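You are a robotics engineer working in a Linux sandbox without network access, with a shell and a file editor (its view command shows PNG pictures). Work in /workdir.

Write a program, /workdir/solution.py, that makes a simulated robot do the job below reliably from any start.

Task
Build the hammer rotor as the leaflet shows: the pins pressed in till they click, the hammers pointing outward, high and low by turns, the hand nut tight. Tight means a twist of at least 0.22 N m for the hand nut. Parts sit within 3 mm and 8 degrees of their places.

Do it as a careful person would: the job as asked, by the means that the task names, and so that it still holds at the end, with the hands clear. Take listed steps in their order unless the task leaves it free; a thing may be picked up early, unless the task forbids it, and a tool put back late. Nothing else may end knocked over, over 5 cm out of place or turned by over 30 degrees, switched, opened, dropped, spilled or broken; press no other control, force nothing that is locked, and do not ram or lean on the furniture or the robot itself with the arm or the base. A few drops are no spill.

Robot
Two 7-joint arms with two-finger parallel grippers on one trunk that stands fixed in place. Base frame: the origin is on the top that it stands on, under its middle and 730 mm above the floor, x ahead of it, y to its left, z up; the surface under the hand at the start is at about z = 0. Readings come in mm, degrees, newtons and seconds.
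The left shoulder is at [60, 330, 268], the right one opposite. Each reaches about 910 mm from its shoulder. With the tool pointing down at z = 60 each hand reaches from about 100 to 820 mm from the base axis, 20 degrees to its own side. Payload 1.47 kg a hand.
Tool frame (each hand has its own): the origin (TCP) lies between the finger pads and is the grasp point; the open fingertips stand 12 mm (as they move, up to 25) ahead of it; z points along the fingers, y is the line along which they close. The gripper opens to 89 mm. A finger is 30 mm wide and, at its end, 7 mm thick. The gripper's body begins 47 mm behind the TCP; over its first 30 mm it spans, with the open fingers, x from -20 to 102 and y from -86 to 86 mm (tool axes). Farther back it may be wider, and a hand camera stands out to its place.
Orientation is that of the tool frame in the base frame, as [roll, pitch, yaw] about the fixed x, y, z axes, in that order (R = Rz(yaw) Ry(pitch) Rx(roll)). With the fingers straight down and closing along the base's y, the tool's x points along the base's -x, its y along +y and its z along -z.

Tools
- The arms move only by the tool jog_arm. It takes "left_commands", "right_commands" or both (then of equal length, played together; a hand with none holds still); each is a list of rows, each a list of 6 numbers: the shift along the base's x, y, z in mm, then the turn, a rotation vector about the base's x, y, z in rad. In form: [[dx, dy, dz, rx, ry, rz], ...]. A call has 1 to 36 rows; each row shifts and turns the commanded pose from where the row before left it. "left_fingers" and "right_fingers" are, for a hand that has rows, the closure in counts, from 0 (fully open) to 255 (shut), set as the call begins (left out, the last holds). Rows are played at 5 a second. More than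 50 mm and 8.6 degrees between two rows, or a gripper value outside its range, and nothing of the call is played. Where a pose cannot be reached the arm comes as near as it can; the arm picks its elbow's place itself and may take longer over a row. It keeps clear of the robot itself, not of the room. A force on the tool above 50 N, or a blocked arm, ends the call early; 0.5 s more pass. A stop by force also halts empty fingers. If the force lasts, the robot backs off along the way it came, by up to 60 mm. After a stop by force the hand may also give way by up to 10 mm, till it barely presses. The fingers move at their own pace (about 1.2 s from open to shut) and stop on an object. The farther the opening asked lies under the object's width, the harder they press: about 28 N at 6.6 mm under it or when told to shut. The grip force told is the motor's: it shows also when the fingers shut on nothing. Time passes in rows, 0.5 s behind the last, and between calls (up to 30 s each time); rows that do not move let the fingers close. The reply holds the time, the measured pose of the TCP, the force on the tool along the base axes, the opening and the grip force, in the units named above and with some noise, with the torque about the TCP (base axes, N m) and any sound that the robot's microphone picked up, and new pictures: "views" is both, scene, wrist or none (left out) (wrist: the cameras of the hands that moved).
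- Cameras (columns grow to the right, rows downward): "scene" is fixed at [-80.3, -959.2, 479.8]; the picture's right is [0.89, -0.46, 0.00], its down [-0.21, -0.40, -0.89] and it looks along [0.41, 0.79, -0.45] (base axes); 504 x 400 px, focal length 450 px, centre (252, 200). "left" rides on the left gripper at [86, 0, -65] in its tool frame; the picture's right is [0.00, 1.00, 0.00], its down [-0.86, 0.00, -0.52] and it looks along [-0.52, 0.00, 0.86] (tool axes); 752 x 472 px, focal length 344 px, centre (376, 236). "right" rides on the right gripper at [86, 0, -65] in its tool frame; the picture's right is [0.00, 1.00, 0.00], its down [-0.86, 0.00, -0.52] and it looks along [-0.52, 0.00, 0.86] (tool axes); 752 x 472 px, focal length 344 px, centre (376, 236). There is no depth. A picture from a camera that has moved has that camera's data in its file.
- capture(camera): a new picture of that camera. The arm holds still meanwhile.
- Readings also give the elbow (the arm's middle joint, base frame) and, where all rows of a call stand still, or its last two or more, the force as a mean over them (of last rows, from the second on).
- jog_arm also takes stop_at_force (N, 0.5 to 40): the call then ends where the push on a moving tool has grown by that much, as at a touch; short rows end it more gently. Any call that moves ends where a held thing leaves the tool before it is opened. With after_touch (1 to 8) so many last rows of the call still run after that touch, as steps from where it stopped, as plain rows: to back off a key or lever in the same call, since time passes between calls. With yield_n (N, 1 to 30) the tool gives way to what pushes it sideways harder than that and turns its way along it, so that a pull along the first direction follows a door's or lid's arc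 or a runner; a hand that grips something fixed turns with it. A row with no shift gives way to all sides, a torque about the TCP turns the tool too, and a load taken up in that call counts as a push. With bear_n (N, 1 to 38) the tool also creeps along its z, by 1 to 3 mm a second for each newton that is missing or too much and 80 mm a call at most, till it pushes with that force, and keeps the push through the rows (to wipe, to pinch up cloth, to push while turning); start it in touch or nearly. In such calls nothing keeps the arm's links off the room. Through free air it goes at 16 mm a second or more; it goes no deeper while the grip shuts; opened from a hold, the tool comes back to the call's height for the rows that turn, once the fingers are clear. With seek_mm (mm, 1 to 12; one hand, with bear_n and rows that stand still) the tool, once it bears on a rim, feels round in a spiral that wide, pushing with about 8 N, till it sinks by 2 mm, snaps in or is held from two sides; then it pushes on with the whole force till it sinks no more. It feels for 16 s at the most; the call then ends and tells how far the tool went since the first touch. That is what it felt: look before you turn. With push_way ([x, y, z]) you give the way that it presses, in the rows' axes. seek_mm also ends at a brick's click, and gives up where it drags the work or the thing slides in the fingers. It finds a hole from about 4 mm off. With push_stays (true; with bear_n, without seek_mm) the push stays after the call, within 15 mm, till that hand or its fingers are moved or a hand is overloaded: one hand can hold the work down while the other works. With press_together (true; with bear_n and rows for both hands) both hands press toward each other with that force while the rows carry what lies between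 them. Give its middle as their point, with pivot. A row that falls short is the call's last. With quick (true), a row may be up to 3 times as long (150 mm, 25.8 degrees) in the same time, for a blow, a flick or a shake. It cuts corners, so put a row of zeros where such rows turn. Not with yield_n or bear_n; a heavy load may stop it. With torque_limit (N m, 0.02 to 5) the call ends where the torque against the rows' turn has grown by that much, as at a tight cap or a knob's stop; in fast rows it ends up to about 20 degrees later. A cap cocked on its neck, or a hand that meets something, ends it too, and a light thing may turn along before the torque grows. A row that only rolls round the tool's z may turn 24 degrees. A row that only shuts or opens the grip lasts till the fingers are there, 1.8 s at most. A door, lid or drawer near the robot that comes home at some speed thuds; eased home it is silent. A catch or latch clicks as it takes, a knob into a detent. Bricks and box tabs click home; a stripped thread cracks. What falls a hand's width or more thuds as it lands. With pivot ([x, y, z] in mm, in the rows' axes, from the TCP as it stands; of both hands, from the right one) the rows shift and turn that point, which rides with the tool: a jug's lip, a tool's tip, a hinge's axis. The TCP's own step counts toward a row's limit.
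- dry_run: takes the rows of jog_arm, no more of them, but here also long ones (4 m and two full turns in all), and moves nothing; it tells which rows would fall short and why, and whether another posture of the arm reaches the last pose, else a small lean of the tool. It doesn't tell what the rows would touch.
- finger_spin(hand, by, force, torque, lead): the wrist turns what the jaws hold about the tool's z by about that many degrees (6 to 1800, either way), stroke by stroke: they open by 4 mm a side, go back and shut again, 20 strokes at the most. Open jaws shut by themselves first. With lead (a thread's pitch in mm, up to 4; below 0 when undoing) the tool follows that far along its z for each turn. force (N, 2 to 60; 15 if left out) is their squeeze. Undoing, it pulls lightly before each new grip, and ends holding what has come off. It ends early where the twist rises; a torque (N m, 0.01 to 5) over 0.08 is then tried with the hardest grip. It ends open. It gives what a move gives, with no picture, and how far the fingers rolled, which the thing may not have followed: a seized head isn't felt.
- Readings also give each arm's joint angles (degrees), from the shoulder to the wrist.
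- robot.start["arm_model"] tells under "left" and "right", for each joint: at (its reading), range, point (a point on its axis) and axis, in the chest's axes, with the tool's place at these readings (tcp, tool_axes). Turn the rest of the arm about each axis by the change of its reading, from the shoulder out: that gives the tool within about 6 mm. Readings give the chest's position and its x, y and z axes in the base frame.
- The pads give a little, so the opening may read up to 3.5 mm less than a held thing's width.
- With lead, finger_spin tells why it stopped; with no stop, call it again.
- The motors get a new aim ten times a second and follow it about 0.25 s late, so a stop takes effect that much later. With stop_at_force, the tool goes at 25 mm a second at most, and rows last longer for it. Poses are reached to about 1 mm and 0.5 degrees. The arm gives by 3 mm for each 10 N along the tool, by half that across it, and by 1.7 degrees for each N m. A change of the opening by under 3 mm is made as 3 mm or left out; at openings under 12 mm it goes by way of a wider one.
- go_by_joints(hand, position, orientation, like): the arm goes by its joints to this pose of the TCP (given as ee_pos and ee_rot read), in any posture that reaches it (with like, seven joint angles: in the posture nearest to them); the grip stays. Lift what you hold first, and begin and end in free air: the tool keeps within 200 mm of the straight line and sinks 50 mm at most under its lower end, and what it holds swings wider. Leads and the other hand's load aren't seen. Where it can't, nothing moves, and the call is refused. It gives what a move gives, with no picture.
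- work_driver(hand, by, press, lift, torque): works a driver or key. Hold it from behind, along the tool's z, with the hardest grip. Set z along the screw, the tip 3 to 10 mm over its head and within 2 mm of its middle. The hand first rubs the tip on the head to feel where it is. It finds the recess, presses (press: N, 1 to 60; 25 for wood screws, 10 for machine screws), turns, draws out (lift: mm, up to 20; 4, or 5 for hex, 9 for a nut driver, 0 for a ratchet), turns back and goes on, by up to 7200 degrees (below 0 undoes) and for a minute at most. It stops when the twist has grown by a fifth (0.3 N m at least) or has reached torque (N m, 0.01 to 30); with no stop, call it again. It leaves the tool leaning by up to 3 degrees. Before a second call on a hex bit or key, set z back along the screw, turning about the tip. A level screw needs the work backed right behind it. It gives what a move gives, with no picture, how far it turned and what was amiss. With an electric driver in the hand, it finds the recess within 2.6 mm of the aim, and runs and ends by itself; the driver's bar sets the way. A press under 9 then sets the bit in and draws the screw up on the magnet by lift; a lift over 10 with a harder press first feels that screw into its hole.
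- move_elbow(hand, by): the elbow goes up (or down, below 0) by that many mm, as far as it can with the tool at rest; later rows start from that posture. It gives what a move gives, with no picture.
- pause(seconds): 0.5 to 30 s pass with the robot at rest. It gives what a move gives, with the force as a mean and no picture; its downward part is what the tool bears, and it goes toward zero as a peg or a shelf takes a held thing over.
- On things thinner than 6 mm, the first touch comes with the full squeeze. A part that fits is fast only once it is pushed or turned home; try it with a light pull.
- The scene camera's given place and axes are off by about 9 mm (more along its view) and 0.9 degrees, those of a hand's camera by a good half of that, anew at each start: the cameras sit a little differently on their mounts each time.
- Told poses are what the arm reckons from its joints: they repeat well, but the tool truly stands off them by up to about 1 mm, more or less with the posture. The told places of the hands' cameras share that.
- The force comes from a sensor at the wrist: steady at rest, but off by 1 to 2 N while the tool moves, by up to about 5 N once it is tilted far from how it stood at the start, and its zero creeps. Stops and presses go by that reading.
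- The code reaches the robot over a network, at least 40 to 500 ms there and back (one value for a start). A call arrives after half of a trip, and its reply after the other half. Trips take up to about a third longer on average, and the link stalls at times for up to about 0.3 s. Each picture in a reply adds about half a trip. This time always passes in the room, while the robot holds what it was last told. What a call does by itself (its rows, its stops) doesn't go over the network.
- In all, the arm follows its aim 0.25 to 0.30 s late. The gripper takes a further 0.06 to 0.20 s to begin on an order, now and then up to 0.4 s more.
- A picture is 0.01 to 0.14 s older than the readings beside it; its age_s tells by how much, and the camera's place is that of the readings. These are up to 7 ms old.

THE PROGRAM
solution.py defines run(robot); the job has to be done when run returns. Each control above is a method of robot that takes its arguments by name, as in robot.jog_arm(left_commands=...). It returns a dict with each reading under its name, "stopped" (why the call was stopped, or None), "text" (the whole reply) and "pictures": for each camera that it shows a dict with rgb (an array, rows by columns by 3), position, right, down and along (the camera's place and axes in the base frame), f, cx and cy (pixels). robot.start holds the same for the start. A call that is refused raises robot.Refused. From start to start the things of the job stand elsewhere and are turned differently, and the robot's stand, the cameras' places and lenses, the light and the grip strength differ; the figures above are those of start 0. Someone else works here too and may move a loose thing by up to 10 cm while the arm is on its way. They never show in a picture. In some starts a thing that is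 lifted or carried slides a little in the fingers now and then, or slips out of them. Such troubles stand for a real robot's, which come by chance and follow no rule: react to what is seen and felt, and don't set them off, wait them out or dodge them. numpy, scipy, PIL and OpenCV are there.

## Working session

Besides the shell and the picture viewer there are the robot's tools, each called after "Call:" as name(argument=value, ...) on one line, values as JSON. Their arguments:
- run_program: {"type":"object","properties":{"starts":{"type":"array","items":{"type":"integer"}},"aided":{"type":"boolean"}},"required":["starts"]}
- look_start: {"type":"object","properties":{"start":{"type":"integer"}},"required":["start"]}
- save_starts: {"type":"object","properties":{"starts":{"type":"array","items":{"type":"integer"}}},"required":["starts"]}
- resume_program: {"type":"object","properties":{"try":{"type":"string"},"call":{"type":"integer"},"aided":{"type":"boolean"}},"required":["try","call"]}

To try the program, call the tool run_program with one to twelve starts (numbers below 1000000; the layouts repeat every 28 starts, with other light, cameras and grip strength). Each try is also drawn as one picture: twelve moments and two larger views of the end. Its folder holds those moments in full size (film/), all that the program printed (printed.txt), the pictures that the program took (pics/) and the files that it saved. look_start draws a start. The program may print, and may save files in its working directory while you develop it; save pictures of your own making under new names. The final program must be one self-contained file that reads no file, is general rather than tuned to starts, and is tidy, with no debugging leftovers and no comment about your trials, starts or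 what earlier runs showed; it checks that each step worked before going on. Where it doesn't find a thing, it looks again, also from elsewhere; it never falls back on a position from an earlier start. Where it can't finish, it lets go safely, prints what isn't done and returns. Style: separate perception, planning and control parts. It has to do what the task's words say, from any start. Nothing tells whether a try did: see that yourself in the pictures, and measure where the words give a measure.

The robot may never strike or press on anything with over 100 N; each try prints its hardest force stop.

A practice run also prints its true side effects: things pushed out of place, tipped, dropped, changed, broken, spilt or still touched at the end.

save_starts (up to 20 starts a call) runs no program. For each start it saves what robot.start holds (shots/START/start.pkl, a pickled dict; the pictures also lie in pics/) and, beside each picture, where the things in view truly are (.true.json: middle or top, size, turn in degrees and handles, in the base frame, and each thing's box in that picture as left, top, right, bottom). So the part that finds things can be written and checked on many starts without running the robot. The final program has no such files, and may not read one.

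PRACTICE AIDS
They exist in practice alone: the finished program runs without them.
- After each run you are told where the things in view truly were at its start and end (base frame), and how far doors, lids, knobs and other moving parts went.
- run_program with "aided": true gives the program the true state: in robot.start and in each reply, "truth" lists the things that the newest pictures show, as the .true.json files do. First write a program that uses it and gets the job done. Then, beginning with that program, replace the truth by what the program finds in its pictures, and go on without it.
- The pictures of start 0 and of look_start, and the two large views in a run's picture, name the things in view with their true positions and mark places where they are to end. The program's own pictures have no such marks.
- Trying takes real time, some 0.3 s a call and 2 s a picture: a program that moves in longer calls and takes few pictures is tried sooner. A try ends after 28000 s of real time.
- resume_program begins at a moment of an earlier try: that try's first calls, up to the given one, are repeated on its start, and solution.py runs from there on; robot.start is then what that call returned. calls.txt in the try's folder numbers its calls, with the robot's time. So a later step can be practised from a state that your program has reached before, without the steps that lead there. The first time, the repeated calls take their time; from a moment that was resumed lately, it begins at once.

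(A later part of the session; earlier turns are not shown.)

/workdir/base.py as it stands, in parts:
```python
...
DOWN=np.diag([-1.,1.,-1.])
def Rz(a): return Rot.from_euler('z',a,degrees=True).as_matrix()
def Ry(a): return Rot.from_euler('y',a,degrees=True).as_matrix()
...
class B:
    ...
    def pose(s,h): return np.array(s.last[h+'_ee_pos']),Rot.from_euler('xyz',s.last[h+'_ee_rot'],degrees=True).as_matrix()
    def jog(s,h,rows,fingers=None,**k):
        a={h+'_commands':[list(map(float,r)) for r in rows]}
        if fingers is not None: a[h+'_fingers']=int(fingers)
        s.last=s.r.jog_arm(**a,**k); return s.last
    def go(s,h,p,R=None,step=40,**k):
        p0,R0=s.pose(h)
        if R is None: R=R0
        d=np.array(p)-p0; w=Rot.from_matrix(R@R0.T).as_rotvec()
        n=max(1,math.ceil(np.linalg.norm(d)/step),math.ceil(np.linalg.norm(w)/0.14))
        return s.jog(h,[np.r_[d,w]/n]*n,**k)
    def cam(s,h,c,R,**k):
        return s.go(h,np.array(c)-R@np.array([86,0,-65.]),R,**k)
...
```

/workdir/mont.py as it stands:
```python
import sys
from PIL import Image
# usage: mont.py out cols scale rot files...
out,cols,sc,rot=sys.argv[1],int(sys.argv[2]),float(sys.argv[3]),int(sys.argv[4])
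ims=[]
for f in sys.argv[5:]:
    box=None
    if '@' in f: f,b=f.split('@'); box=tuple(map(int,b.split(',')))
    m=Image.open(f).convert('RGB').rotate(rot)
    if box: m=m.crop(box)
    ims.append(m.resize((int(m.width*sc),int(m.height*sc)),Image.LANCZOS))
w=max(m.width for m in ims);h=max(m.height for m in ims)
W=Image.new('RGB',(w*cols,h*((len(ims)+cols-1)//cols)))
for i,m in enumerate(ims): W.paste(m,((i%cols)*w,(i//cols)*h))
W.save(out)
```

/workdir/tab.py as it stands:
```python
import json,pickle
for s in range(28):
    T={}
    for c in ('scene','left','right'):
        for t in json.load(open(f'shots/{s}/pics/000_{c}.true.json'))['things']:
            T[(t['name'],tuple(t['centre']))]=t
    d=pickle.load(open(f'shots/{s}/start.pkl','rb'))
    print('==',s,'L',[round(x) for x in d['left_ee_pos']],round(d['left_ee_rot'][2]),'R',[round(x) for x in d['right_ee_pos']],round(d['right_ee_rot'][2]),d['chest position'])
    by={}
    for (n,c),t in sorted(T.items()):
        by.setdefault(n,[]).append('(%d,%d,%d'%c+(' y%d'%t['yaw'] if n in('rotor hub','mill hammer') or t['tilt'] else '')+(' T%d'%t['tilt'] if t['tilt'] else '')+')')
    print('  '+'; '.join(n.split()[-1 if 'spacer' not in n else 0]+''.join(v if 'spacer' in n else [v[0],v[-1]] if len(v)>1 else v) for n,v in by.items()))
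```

```bash
cd /workdir
cat > kin.py <<'E'
class Kin:
    def __init__(s,model,chest):
        s.at=np.radians(model['at']); s.rng=np.radians(model['range'])
        s.pt=np.array(model['point'])+chest; s.ax=np.array(model['axis']); s.ax/=np.linalg.norm(s.ax,axis=1)[:,None]
        s.tcp=np.array(model['tcp'])+chest; s.R=np.array(model['tool_axes']).T
    def fk(s,q):
        R=np.eye(3); t=np.zeros(3); P=[];A=[]
        Rs=Rot.from_rotvec(s.ax*(q-s.at)[:,None]).as_matrix()
        for i in range(7):
            P.append(R@s.pt[i]+t); A.append(R@s.ax[i])
            t=t+R@(s.pt[i]-Rs[i]@s.pt[i]); R=R@Rs[i]
        return R@s.tcp+t,R@s.R,np.array(P),np.array(A)
    def ik(s,p,R,q):
        q=np.array(q,float)
        for it in range(60):
            p0,R0,P,A=s.fk(q)
            e=np.r_[(p-p0)/300,Rot.from_matrix(R@R0.T).as_rotvec()]
            if np.abs(e).max()<1e-4: break
            J=np.vstack([np.cross(A,p0-P).T/300,A.T]); J[:,2]=0
            d=J.T@np.linalg.solve(J@J.T+1e-3*np.eye(6),e)
            q+=d*min(1,0.4/np.abs(d).max())
        q[6]=(q[6]+np.pi)%(2*np.pi)-np.pi
        return q,np.abs(e).max()
E
cat base.py kin.py > solution.py; cat >> solution.py <<'E'
def snap(b,h,log,tag):
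    r=b.jog(h,[[0]*6],views='wrist')
    log.append(dict(tag=tag,h=h,pic=r['pictures'][h],truth=r.get('truth'),read={k:v for k,v in r.items() if k.startswith(('left','right'))}))
def run(robot):
    b=B(robot); log=[]
    K={h:Kin(robot.start['arm_model'][h],np.array(robot.start['chest position'])) for h in('left','right')}
    def gj(h,p,R):
        q,e=K[h].ik(np.array(p,float),R,np.radians([0,-15,0,110,0,80,0]))
        try:
            b.last=robot.go_by_joints(hand=h,position=list(map(float,p)),orientation=Rot.from_matrix(R).as_euler('xyz',degrees=True).tolist(),like=np.degrees(q).tolist())
        except robot.Refused as x: print('refused',x)
        print(h,np.degrees(q).round(),b.last[h+'_joint angles'],b.last[h+'_ee_pos'],b.last['time'])
    for h in K:
        p,R=b.pose(h); b.go(h,[p[0],p[1],380],R)
    gj('left',[400,300,380],Rz(180)@DOWN); gj('right',[400,-300,380],Rz(180)@DOWN)
    # fine positioning
    for tgt in ([400,-250,200],[420,-300,150]):
        for i in range(5):
            b.go('right',tgt,Rz(180)@DOWN); print(b.last['right_ee_pos'],b.last['right_ee_rot'],b.last['right_joint angles'])
        for i in range(3):
            b.jog('right',[[0,0,-5,0,0,0]]*2); print(' dn',b.last['right_ee_pos'],b.last['right_ee_rot'])
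        for i in range(6):
            b.jog('right',[[0.3,0,0,0,0,0]]); print(' x',b.last['right_ee_pos'],b.last['right_ee_rot'])
    # pictures of the right gripper
    b.go('right',[400,-200,230],Rz(180)@DOWN)
    R=Rz(-90)@Ry(-55)@DOWN
    b.go('left',[400,200,300],Rz(-90)@DOWN)
    b.cam('left',[400,130,290],R); print(b.last['left_joint angles'],b.last['left_ee_pos'])
    for f in (0,255):
        b.jog('right',[[0]*6],fingers=f); snap(b,'left',log,'grip')
    b.go('right',[400,-200,230],Rz(-90)@DOWN)
    for f in (0,100,170,255):
        b.jog('right',[[0]*6],fingers=f); snap(b,'left',log,'grip')
    b.go('left',[400,300,300],Rz(-90)@DOWN)
    b.go('left',[400,300,300],Rz(-180)@DOWN)
    b.go('right',[230,-150,60],Rz(-90)@DOWN); print(b.last['right_joint angles'],b.last['right_ee_pos'])
    for f in (0,60,120,160,200,230,255):
        b.jog('right',[[0]*6],fingers=f); snap(b,'right',log,'finger')
    b.go('right',[230,-150,250],Rz(-90)@DOWN,fingers=160)
    b.go('right',[350,-150,250],Rz(-90)@DOWN)
    pickle.dump(log,open('log.pkl','wb'))
    def dry(h,p,R):
        p0,R0=b.pose(h); p=np.array(p,float); up=p+[0,0,100]
        rows=[np.r_[up-p0,Rot.from_matrix(R@R0.T).as_rotvec()].tolist(),[0,0,-100,0,0,0]]
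        print(h,p,robot.dry_run(**{h+'_commands':rows})['text'][:260])
    b.jog('left',[[0]*6],fingers=160)
    for r in (120,150,180,210,240): dry('left',[60+r,330,28],Rz(180)@DOWN)
    for r in (700,720,740): dry('left',[60+r,330,28],Rz(180)@DOWN)
    b.go('left',[250,650,300],Rz(-150)@DOWN); print(b.last['left_joint angles'])
    for p in ((172,284),(184,318),(113,205),(55,170),(195,359),(110,20)):
        for psi in (-30,0): dry('right',[*p,28],Rz(psi)@DOWN)
E
```

```text
(no output)
```

Call:
run_program(starts=[0], aided=true)

```text
start 0: the program ran to its end; ended at 92 s after 89 calls; force stops 0; side effects: none; picture: runs/006_start0/film.png
truly, at the start (base frame, mm): rotor hub middle [386.0, -169.0, 53.0], turned -69.0 degrees; short spacer middle [290.0, 71.0, 13.0], turned -104.0 degrees; mill hammer middle [291.0, -388.0, 19.0], turned -3.0 degrees; long spacer middle [491.0, 157.0, 23.0], turned -106.0 degrees; long spacer middle [326.0, 252.0, 23.0], turned -116.0 degrees; mill hammer middle [288.0, -444.0, 19.0], turned -6.0 degrees; short spacer middle [248.0, 52.0, 13.0], turned -14.0 degrees; mill hammer middle [286.0, -500.0, 19.0], turned -5.0 degrees; long spacer middle [512.0, 58.0, 23.0], turned 108.0 degrees; long spacer middle [410.0, 260.0, 23.0], turned -112.0 degrees; mill hammer middle [283.0, -556.0, 19.0], turned -1.0 degrees; rotor disc middle [441.0, -402.0, 20.0], turned -110.0 degrees; rotor washer middle [393.0, -548.0, 17.0], turned -93.0 degrees; hammer pin middle [456.0, 237.0, 43.0], turned -92.0 degrees; hammer pin middle [454.0, 181.0, 43.0], turned -92.0 degrees; hammer pin middle [453.0, 126.0, 43.0], turned -92.0 degrees
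truly, at the end (base frame, mm): rotor hub middle [386.0, -169.0, 53.0], turned -69.0 degrees; short spacer middle [290.0, 71.0, 13.0], turned -104.0 degrees; mill hammer middle [291.0, -388.0, 19.0], turned -3.0 degrees; long spacer middle [491.0, 157.0, 23.0], turned -106.0 degrees; long spacer middle [326.0, 252.0, 23.0], turned -116.0 degrees; mill hammer middle [288.0, -444.0, 19.0], turned -6.0 degrees; short spacer middle [248.0, 52.0, 13.0], turned -14.0 degrees; mill hammer middle [286.0, -500.0, 19.0], turned -5.0 degrees; long spacer middle [512.0, 58.0, 23.0], turned 108.0 degrees; long spacer middle [410.0, 260.0, 23.0], turned -112.0 degrees; mill hammer middle [283.0, -556.0, 19.0], turned -1.0 degrees; rotor disc middle [441.0, -402.0, 20.0], turned -110.0 degrees; rotor washer middle [393.0, -548.0, 17.0], turned -93.0 degrees; hammer pin middle [456.0, 237.0, 43.0], turned -92.0 degrees; hammer pin middle [454.0, 181.0, 43.0], turned -92.0 degrees; hammer pin middle [453.0, 126.0, 43.0], turned -92.0 degrees
right hand would fall short: row 1, 2 (row 1: the arm would meet the other arm; short by 126.0 mm and 16.0 degrees; no clear posture reaches the last pose from here)
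right [172. 284.  28.] right hand would fall short: row 1, 2 (row 1: the arm would meet the other arm; short by 133.0 mm and 24.0 degrees; no clear posture reaches the last pose from here; it does with the tool turned by [0.0, 30.0, 0.0] degrees about the base axes)
right [184. 318.  28.] right hand would fall short: row 1, 2 (row 1: the arm would meet the other arm; short by 107.0 mm and 13.0 degrees; no clear posture reaches the last pose from here; it does with the tool turned by [15.0, 26.0, 0.0] degrees about the base axes)
right [184. 318.  28.] right hand would fall short: row 1, 2 (row 1: the arm would meet the other arm; short by 145.0 mm and 26.0 degrees; no clear posture reaches the last pose from here)
right [113. 205.  28.] right hand would fall short: row 1, 2 (row 1: the arm would meet the other arm; short by 111.0 mm and 15.0 degrees; no clear posture reaches the last pose from here; it does with the tool turned by [8.0, 13.0, 0.0] degrees about the base axes)
right [113. 205.  28.] right hand would fall short: row 1, 2 (row 1: the arm would meet the other arm; short by 49.0 mm and 10.0 degrees; no clear posture reaches the last pose from here; it does with the tool turned by [0.0, 15.0, 0.0] degrees about the base axes)
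right [ 55. 170.  28.] right hand would fall short: row 1, 2 (row 1: the arm would meet the other arm; short by 35.0 mm and 5.0 degrees; no clear posture reaches the last pose from here; it does with the tool turned by [8.0, 13.0, 0.0] degrees about the base axes)
right [ 55. 170.  28.] right hand would fall short: row 1, 2 (row 1: the arm would meet the other arm; short by 37.0 mm and 7.0 degrees; no clear posture reaches the last pose from here; it does with the tool turned by [11.0, 11.0, 0.0] degrees about the base axes)
right [195. 359.  28.] every row is in reach
right [195. 359.  28.] right hand would fall short: row 1, 2 (row 1: the arm would meet the other arm; short by 147.0 mm and 24.0 degrees; no clear posture reaches the last pose from here)
right [110.  20.  28.] every row is in reach
right [110.  20.  28.] right hand would fall short: row 2 (row 2: the arm would meet the robot's body; short by 48.0 mm and 0.0 degrees; no clear posture reaches the last pose from here; it does with the tool turned by [-11.0, 11.0, 0.0] degrees about the base axes)
```

```bash
cd /workdir; D=$(ls -d runs/* | tail -1); echo $D; cut -c1-250 $D/printed.txt | sed 's/hand would fall short//; s/(1 is at the shoulder)//'; cd $D/pics; L=($(ls *_left.png | tail -n +2)); P=($(ls *_right.png | tail -n +2)); B=@176,66,576,406; python3 ../../../mont.py /workdir/v/a.png 3 1.3 180 ${L[0]}$B ${L[1]}$B ${L[2]}$B ${L[3]}$B ${L[4]}$B ${L[5]}$B
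```

```text
runs/006_start0
left [  5. -25.   0. 116.   0.  89.   5.] [3.8, -25.5, 0.8, 116.4, 0.6, 89.1, 4.6] [399.9, 299.9, 380.4] 6.0
right [  5. -25.   0. 116.   0.  89.   5.] [4.9, -25.6, 0.1, 116.6, 0.0, 88.8, 5.0] [400.0, -300.6, 379.6] 10.0
[399.6, -249.1, 200.4] [179.9, 0.2, 0.0] [7.4, -21.6, 5.6, 142.9, 2.4, 58.8, 11.4]
[400.0, -250.5, 200.5] [180.0, 0.1, 0.0] [7.3, -21.7, 5.4, 143.0, 2.4, 58.7, 11.1]
[400.6, -249.5, 199.3] [-180.0, 0.1, 0.0] [7.4, -21.5, 5.5, 143.0, 2.4, 58.5, 11.3]
[400.1, -250.6, 200.5] [180.0, 0.1, 0.0] [7.3, -21.7, 5.4, 143.0, 2.4, 58.7, 11.1]
[399.4, -249.1, 199.6] [-179.8, -0.6, 0.0] [7.5, -22.3, 5.5, 143.8, 2.6, 57.8, 11.2]
 dn [399.3, -249.3, 189.7] [-179.8, -0.5, 0.0]
 dn [400.0, -249.8, 180.0] [-179.8, -0.6, 0.0]
 dn [399.4, -249.7, 169.9] [-179.8, -0.6, 0.0]
 x [399.5, -249.8, 170.3] [-179.8, -0.6, 0.0]
 x [400.5, -250.5, 170.4] [-179.8, -0.6, 0.0]
 x [400.4, -250.4, 170.3] [-179.8, -0.6, 0.0]
 x [400.8, -249.3, 170.2] [-179.8, -0.6, 0.0]
 x [400.7, -249.4, 170.2] [-179.8, -0.6, 0.0]
 x [401.6, -249.9, 170.1] [-179.8, -0.6, 0.0]
[419.8, -300.5, 149.6] [-179.9, 0.1, 0.0] [3.8, -14.4, 0.9, 145.8, 0.4, 48.7, 4.3]
[419.7, -300.1, 149.8] [180.0, 0.1, 0.0] [3.8, -14.6, 1.0, 145.9, 0.3, 48.7, 4.5]
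[420.5, -299.1, 150.6] [180.0, 0.1, 0.0] [3.9, -14.6, 1.1, 145.7, 0.3, 48.9, 4.6]
[420.0, -300.1, 149.5] [180.0, 0.1, 0.0] [3.8, -14.5, 1.0, 145.9, 0.3, 48.7, 4.5]
[420.2, -300.0, 151.1] [179.8, -0.2, 0.0] [3.8, -14.9, 1.1, 146.1, 0.1, 48.6, 4.7]
 dn [419.8, -299.7, 139.8] [179.8, -0.3, 0.0]
 dn [419.9, -299.9, 130.2] [179.8, -0.3, 0.0]
 dn [419.9, -299.7, 120.4] [179.8, -0.3, 0.0]
 x [419.8, -300.0, 120.3] [179.8, -0.3, 0.0]
 x [420.6, -300.6, 120.2] [179.8, -0.3, 0.0]
 x [420.6, -300.5, 120.2] [179.8, -0.3, 0.0]
 x [421.2, -299.4, 120.2] [179.8, -0.3, 0.0]
 x [421.1, -299.5, 120.2] [179.8, -0.3, 0.0]
 x [422.0, -300.2, 120.2] [179.8, -0.3, 0.0]
[5.7, -21.1, 14.2, 136.4, 67.3, 62.7, 76.5] [400.0, 27.5, 323.0]
[37.1, -25.7, 12.7, 172.9, 9.7, 32.5, -49.7] [229.7, -150.3, 60.4]
left [180. 330.  28.] left : row 1, 2 (row 1: the arm would meet the robot's body; short by 18.0 mm and 0.0 degrees; no clear posture reaches the last pose from here; it does with the tool turned by [-11.0, 11.0, 0.0] degrees abo
left [210. 330.  28.] left : row 2 (row 2: joint 2, 4 at its end ; short by 58.0 mm and 0.0 degrees; another posture of the arm reaches the last pose)
left [240. 330.  28.] every row is in reach
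left [270. 330.  28.] every row is in reach
left [300. 330.  28.] every row is in reach
left [760. 330.  28.] every row is in reach
left [780. 330.  28.] every row is in reach
left [800. 330.  28.] left : row 1, 2 (row 1: the arm is stretched; short by 28.0 mm and 0.0 degrees; no clear posture reaches the last pose from here; it does with the tool turned by [0.0, -15.0, 0.0] degrees about the base axes
[-17.2, -26.2, -34.7, 125.3, -14.6, 77.0, -15.7]
right [172. 284.  28.] right : row 1, 2 (row 1: the arm would meet the other arm; short by 126.0 mm and 16.0 degrees; no clear posture reaches the last pose from here)
right [172. 284.  28.] right : row 1, 2 (row 1: the arm would meet the other arm; short by 133.0 mm and 24.0 degrees; no clear posture reaches the last pose from here; it does with the tool turned by [0.0, 30.0, 0.0] degrees abou
right [184. 318.  28.] right : row 1, 2 (row 1: the arm would meet the other arm; short by 107.0 mm and 13.0 degrees; no clear posture reaches the last pose from here; it does with the tool turned by [15.0, 26.0, 0.0] degrees abo
right [184. 318.  28.] right : row 1, 2 (row 1: the arm would meet the other arm; short by 145.0 mm and 26.0 degrees; no clear posture reaches the last pose from here)
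right [113. 205.  28.] right : row 1, 2 (row 1: the arm would meet the other arm; short by 111.0 mm and 15.0 degrees; no clear posture reaches the last pose from here; it does with the tool turned by [8.0, 13.0, 0.0] degrees abou
right [113. 205.  28.] right : row 1, 2 (row 1: the arm would meet the other arm; short by 49.0 mm and 10.0 degrees; no clear posture reaches the last pose from here; it does with the tool turned by [0.0, 15.0, 0.0] degrees about
right [ 55. 170.  28.] right : row 1, 2 (row 1: the arm would meet the other arm; short by 35.0 mm and 5.0 degrees; no clear posture reaches the last pose from here; it does with the tool turned by [8.0, 13.0, 0.0] degrees about 
right [ 55. 170.  28.] right : row 1, 2 (row 1: the arm would meet the other arm; short by 37.0 mm and 7.0 degrees; no clear posture reaches the last pose from here; it does with the tool turned by [11.0, 11.0, 0.0] degrees about
right [195. 359.  28.] every row is in reach
right [195. 359.  28.] right : row 1, 2 (row 1: the arm would meet the other arm; short by 147.0 mm and 24.0 degrees; no clear posture reaches the last pose from here)
right [110.  20.  28.] every row is in reach
right [110.  20.  28.] right : row 2 (row 2: the arm would meet the robot's body; short by 48.0 mm and 0.0 degrees; no clear posture reaches the last pose from here; it does with the tool turned by [-11.0, 11.0, 0.0] degrees abou
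```

View /workdir/v/a.png

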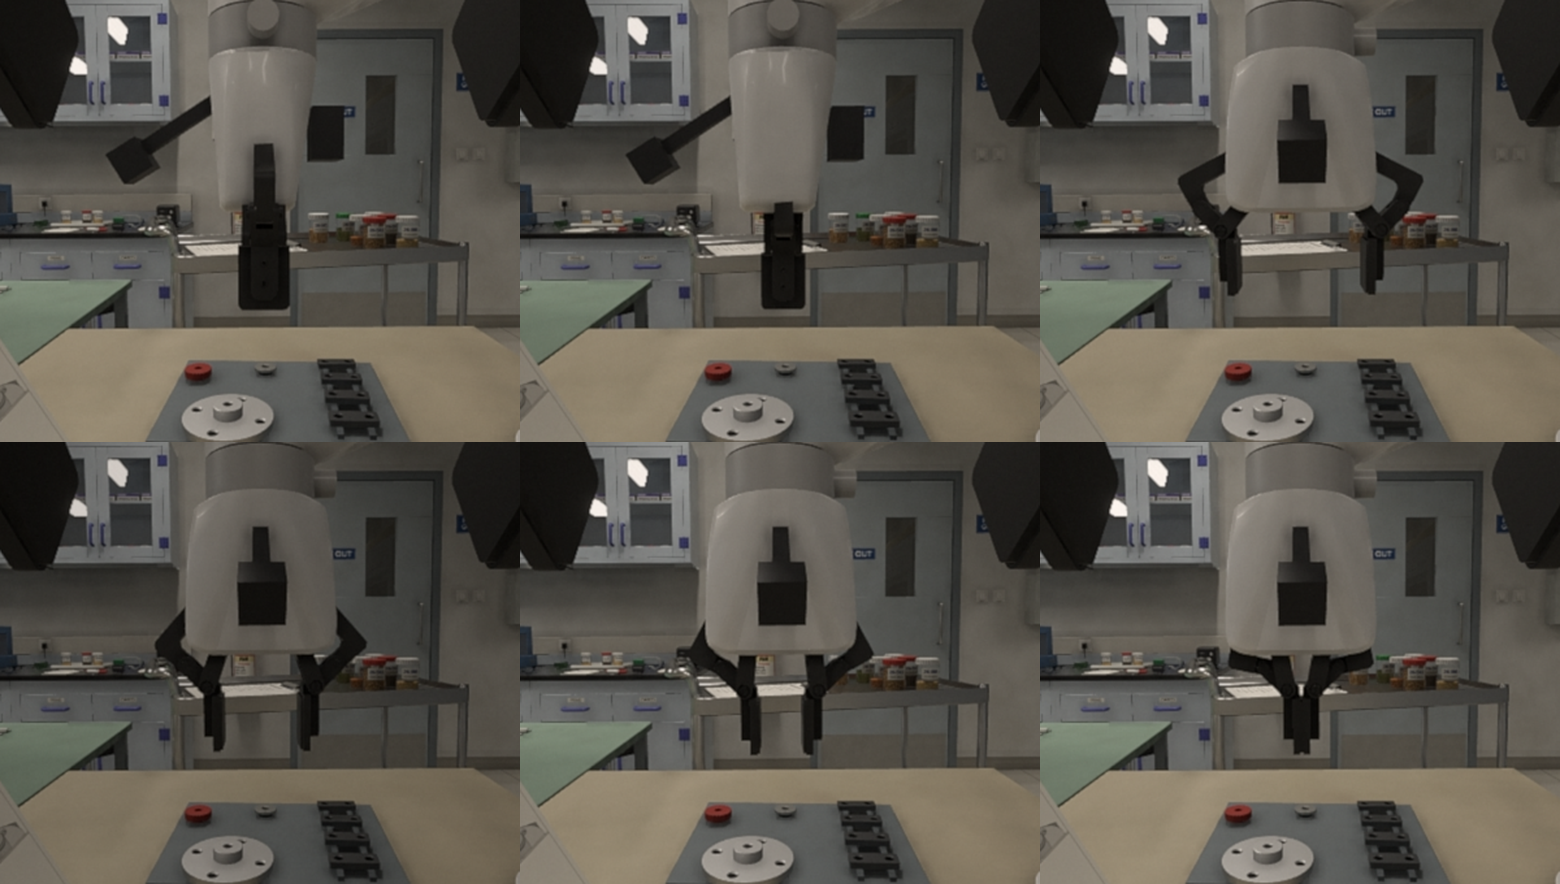

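```bash
cd /workdir; df -h . | tail -1
cat base.py kin.py > solution.py; cat >> solution.py <<'E'
def run(robot):
    b=B(robot); log=[]; T={}
    K={h:Kin(robot.start['arm_model'][h],np.array(robot.start['chest position'])) for h in('left','right')}
    def ik(h,p,R):
        s=1 if h=='left' else -1
        az=math.degrees(math.atan2(p[1]-330*s,p[0]-60))
        return K[h].ik(np.array(p,float),R,np.radians([-s*az,-15,0,110,0,80,0]))
    def go(h,p,R,tag=None,fingers=None):
        p0,R0=b.pose(h); p=np.array(p,float)
        q1,e=ik(h,p,R); q0=np.radians(b.last[h+'_joint angles'])
        ax=np.cross(R0[:,2],R[:,2]); n=np.linalg.norm(ax)
        sw=ax/max(n,1e-9)*math.atan2(n,R0[:,2]@R[:,2])
        M=(Rot.from_rotvec(sw).as_matrix()@R0).T@R; tw=math.atan2(M[1,0],M[0,0])
        qa,_=ik(h,p0,R0); qa[6]+=2*np.pi*round((q0[6]-qa[6])/2/np.pi)
        sg=np.sign(K[h].ax[6]@K[h].R[:,2])
        want=sg*((q1[6]-qa[6])-(q1[0]-qa[0]))
        tw+=2*np.pi*round((want-tw)/2/np.pi)
        N=max(1,math.ceil(np.linalg.norm(p-p0)/45),math.ceil(math.hypot(tw,np.linalg.norm(sw))/0.145))
        Rs=[Rot.from_rotvec(sw*i/N).as_matrix()@R0@Rz(math.degrees(tw)*i/N) for i in range(N+1)]
        rows=[np.r_[(p-p0)/N,Rot.from_matrix(Rs[i+1]@Rs[i].T).as_rotvec()] for i in range(N)]
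        if tag: rows+=[np.zeros(6)]*2
        while len(rows)>36: b.jog(h,rows[:30]); rows=rows[30:]
        r=b.jog(h,rows,fingers=fingers,**({'views':'wrist'} if tag else {}))
        err=np.linalg.norm(b.pose(h)[0]-p)
        if err>3 or r['stopped']: print(h,tag,p.round(),round(err),r[h+'_joint angles'],str(r['stopped'])[:50])
        if tag:
            log.append(dict(tag=tag,h=h,pic={k:v for k,v in r['pictures'][h].items() if k!='rgb'},truth=r.get('truth'),read={k:v for k,v in r.items() if k.startswith(('left','right'))}))
            if tag=='survey':
                for t in r['truth']: T[(t['name'],tuple(t['centre']))]=t
    def cam(h,c,R,tag): go(h,np.array(c)-R@[86,0,-65],R,tag)
    park={'left':[300,520,340],'right':[300,-520,340]}
    try:
        for h in K:
            p,R=b.pose(h); b.go(h,[p[0],p[1],340],R)
        for h,s in (('left',1),('right',-1)): go(h,park[h],Rz(180+s*30)@DOWN)
        for h,s in (('left',1),('right',-1)):
            for x,y in ((330,450),(520,430),(660,150),(480,130),(290,130)):
                cam(h,[x,s*y,430],Rz(180)@Ry(22)@DOWN,'survey')
            go(h,park[h],Rz(180+s*30)@DOWN)
        hub=[t for t in T.values() if t['name']=='rotor hub'][0]['centre']
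        for h,s in (('left',1),('right',-1)):
            az=math.degrees(math.atan2(hub[1]-330*s,hub[0]-60))
            go(h,[hub[0],hub[1],330],Rz(az+180+60)@DOWN)
            for rel,z in ((60,290),(-120,290),(-135,150),(-45,150),(45,150),(135,150)):
                go(h,[hub[0],hub[1],z],Rz(az+180+rel)@DOWN,'calib')
            go(h,[hub[0],hub[1],190],Rz(az+180+135)@DOWN)
            rng=np.random.default_rng(1)
            for t in sorted(T.values(),key=lambda t:t['name']):
                c=t['centre']; n=t['name']
                if 'board' in n or n in('leaflet','rotor hub'): continue
                if (h=='left')!=('spacer' in n or 'pin' in n): continue
                r=math.hypot(c[0]-60,c[1]-330*s)
                if r<190 or r>700 or math.hypot(c[0],c[1])<170: continue
                az=math.degrees(math.atan2(c[1]-330*s,c[0]-60))
                R=Rz(az+180+rng.uniform(-120,120))@DOWN
                go(h,[c[0],c[1],190],R,fingers=100)
                go(h,[c[0],c[1],t['foot_top_z'][1]+(60 if 'pin' in n else 100)],R,n)
                go(h,[c[0],c[1],190],R)
            p,R=b.pose(h); go(h,[p[0],p[1],330],R)
            go(h,park[h],Rz(180+s*30)@DOWN)
    finally:
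        pickle.dump(dict(log=log,T=list(T.values())),open('log.pkl','wb'))
E
```

```text
/dev/vda        252G  1.6G   80G   2% /
```

Call:
run_program(starts=[29,53], aided=true)

```text
start 29: the program ran to its end; ended at 207 s after 75 calls; force stops 0; side effects: none; picture: runs/007_start29/film.png
truly, at the start (base frame, mm): rotor hub middle [364.0, -111.0, 53.0], turned 111.0 degrees; short spacer middle [288.0, 176.0, 13.0], turned -45.0 degrees; mill hammer middle [239.0, -272.0, 19.0], turned 3.0 degrees; long spacer middle [394.0, 297.0, 23.0], turned 137.0 degrees; long spacer middle [416.0, 141.0, 23.0], turned 174.0 degrees; mill hammer middle [242.0, -328.0, 19.0], turned 0.0 degrees; short spacer middle [292.0, 376.0, 10.0], turned -146.0 degrees; short spacer middle [184.0, 151.0, 5.0], turned 163.0 degrees; mill hammer middle [244.0, -384.0, 19.0], turned 1.0 degrees; long spacer middle [488.0, 190.0, 23.0], turned -143.0 degrees; long spacer middle [508.0, 245.0, 23.0], turned 145.0 degrees; mill hammer middle [247.0, -440.0, 19.0], turned 4.0 degrees; short spacer middle [203.0, 338.0, 10.0], turned -86.0 degrees; rotor disc middle [366.0, -269.0, 20.0], turned 111.0 degrees; rotor washer middle [356.0, -421.0, 17.0], turned -87.0 degrees; hammer pin middle [450.0, 334.0, 43.0], turned -90.0 degrees
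truly, at the end (base frame, mm): rotor hub middle [364.0, -111.0, 53.0], turned 111.0 degrees; short spacer middle [288.0, 176.0, 13.0], turned -45.0 degrees; mill hammer middle [239.0, -272.0, 19.0], turned 3.0 degrees; long spacer middle [394.0, 297.0, 23.0], turned 137.0 degrees; long spacer middle [416.0, 141.0, 23.0], turned 174.0 degrees; mill hammer middle [242.0, -328.0, 19.0], turned 0.0 degrees; short spacer middle [292.0, 376.0, 10.0], turned -146.0 degrees; short spacer middle [184.0, 151.0, 5.0], turned 163.0 degrees; mill hammer middle [244.0, -384.0, 19.0], turned 1.0 degrees; long spacer middle [488.0, 190.0, 23.0], turned -143.0 degrees; long spacer middle [508.0, 245.0, 23.0], turned 145.0 degrees; mill hammer middle [247.0, -440.0, 19.0], turned 4.0 degrees; short spacer middle [203.0, 338.0, 10.0], turned -86.0 degrees; rotor disc middle [366.0, -269.0, 20.0], turned 111.0 degrees; rotor washer middle [356.0, -421.0, 17.0], turned -87.0 degrees; hammer pin middle [450.0, 334.0, 43.0], turned -90.0 degrees

start 53: the program ran to its end; ended at 150 s after 57 calls; force stops 0; side effects: none; picture: runs/007_start53/film.png
truly, at the start (base frame, mm): rotor hub middle [482.0, 26.0, 53.0], turned 177.0 degrees; short spacer middle [189.0, -283.0, 5.0], turned -112.0 degrees; mill hammer middle [690.0, -110.0, 19.0], turned 90.0 degrees; long spacer middle [311.0, -1.0, 23.0], turned 35.0 degrees; long spacer middle [180.0, 153.0, 23.0], turned 151.0 degrees; mill hammer middle [746.0, -110.0, 19.0], turned 87.0 degrees; short spacer middle [252.0, -102.0, 13.0], turned 52.0 degrees; short spacer middle [296.0, -103.0, 13.0], turned 179.0 degrees; mill hammer middle [802.0, -110.0, 19.0], turned 89.0 degrees; long spacer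 middle [111.0, 24.0, 23.0], turned -133.0 degrees; long spacer middle [114.0, 188.0, 10.0], turned -175.0 degrees; mill hammer middle [858.0, -109.0, 19.0], turned 92.0 degrees; rotor disc middle [679.0, 5.0, 20.0], turned 5.0 degrees; rotor washer middle [843.0, 1.0, 17.0], turned 0.0 degrees; hammer pin middle [130.0, 101.0, 43.0], turned 5.0 degrees; hammer pin middle [185.0, 106.0, 43.0], turned 5.0 degrees
truly, at the end (base frame, mm): rotor hub middle [482.0, 26.0, 53.0], turned 177.0 degrees; short spacer middle [189.0, -283.0, 5.0], turned -112.0 degrees; mill hammer middle [690.0, -110.0, 19.0], turned 90.0 degrees; long spacer middle [311.0, -1.0, 23.0], turned 35.0 degrees; long spacer middle [180.0, 153.0, 23.0], turned 151.0 degrees; mill hammer middle [746.0, -110.0, 19.0], turned 87.0 degrees; short spacer middle [252.0, -102.0, 13.0], turned 52.0 degrees; short spacer middle [296.0, -103.0, 13.0], turned 179.0 degrees; mill hammer middle [802.0, -110.0, 19.0], turned 89.0 degrees; long spacer middle [111.0, 24.0, 23.0], turned -133.0 degrees; long spacer middle [114.0, 188.0, 10.0], turned -175.0 degrees; mill hammer middle [858.0, -109.0, 19.0], turned 92.0 degrees; short spacer middle [108.0, -113.0, 10.0], turned 66.0 degrees; rotor disc middle [679.0, 5.0, 20.0], turned 5.0 degrees; rotor washer middle [843.0, 1.0, 17.0], turned 0.0 degrees; hammer pin middle [130.0, 101.0, 43.0], turned 5.0 degrees
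right None [ 690. -110.  330.] 41 [24.5, 57.8, -28.7, 20.5, 24.8, 103.7, -7.7] None
```

```bash
cd /workdir; D=$(ls -d runs/*start29 | tail -1); E=$(ls -d runs/*start53 | tail -1);  L=($(ls $D/pics/*_left.png | tail -n +2)); P=($(ls $D/pics/*_right.png | tail -n +2)); L2=($(ls $E/pics/*_left.png | tail -n +2)); P2=($(ls $E/pics/*_right.png | tail -n +2)); python3 mont.py /workdir/v/a.png 3 0.75 180 ${L[0]} ${L[1]} ${L[3]} ${L[4]} ${P[0]} ${P[3]} ${L2[4]} ${L2[2]} ${P2[2]}
```

```text
(no output)
```

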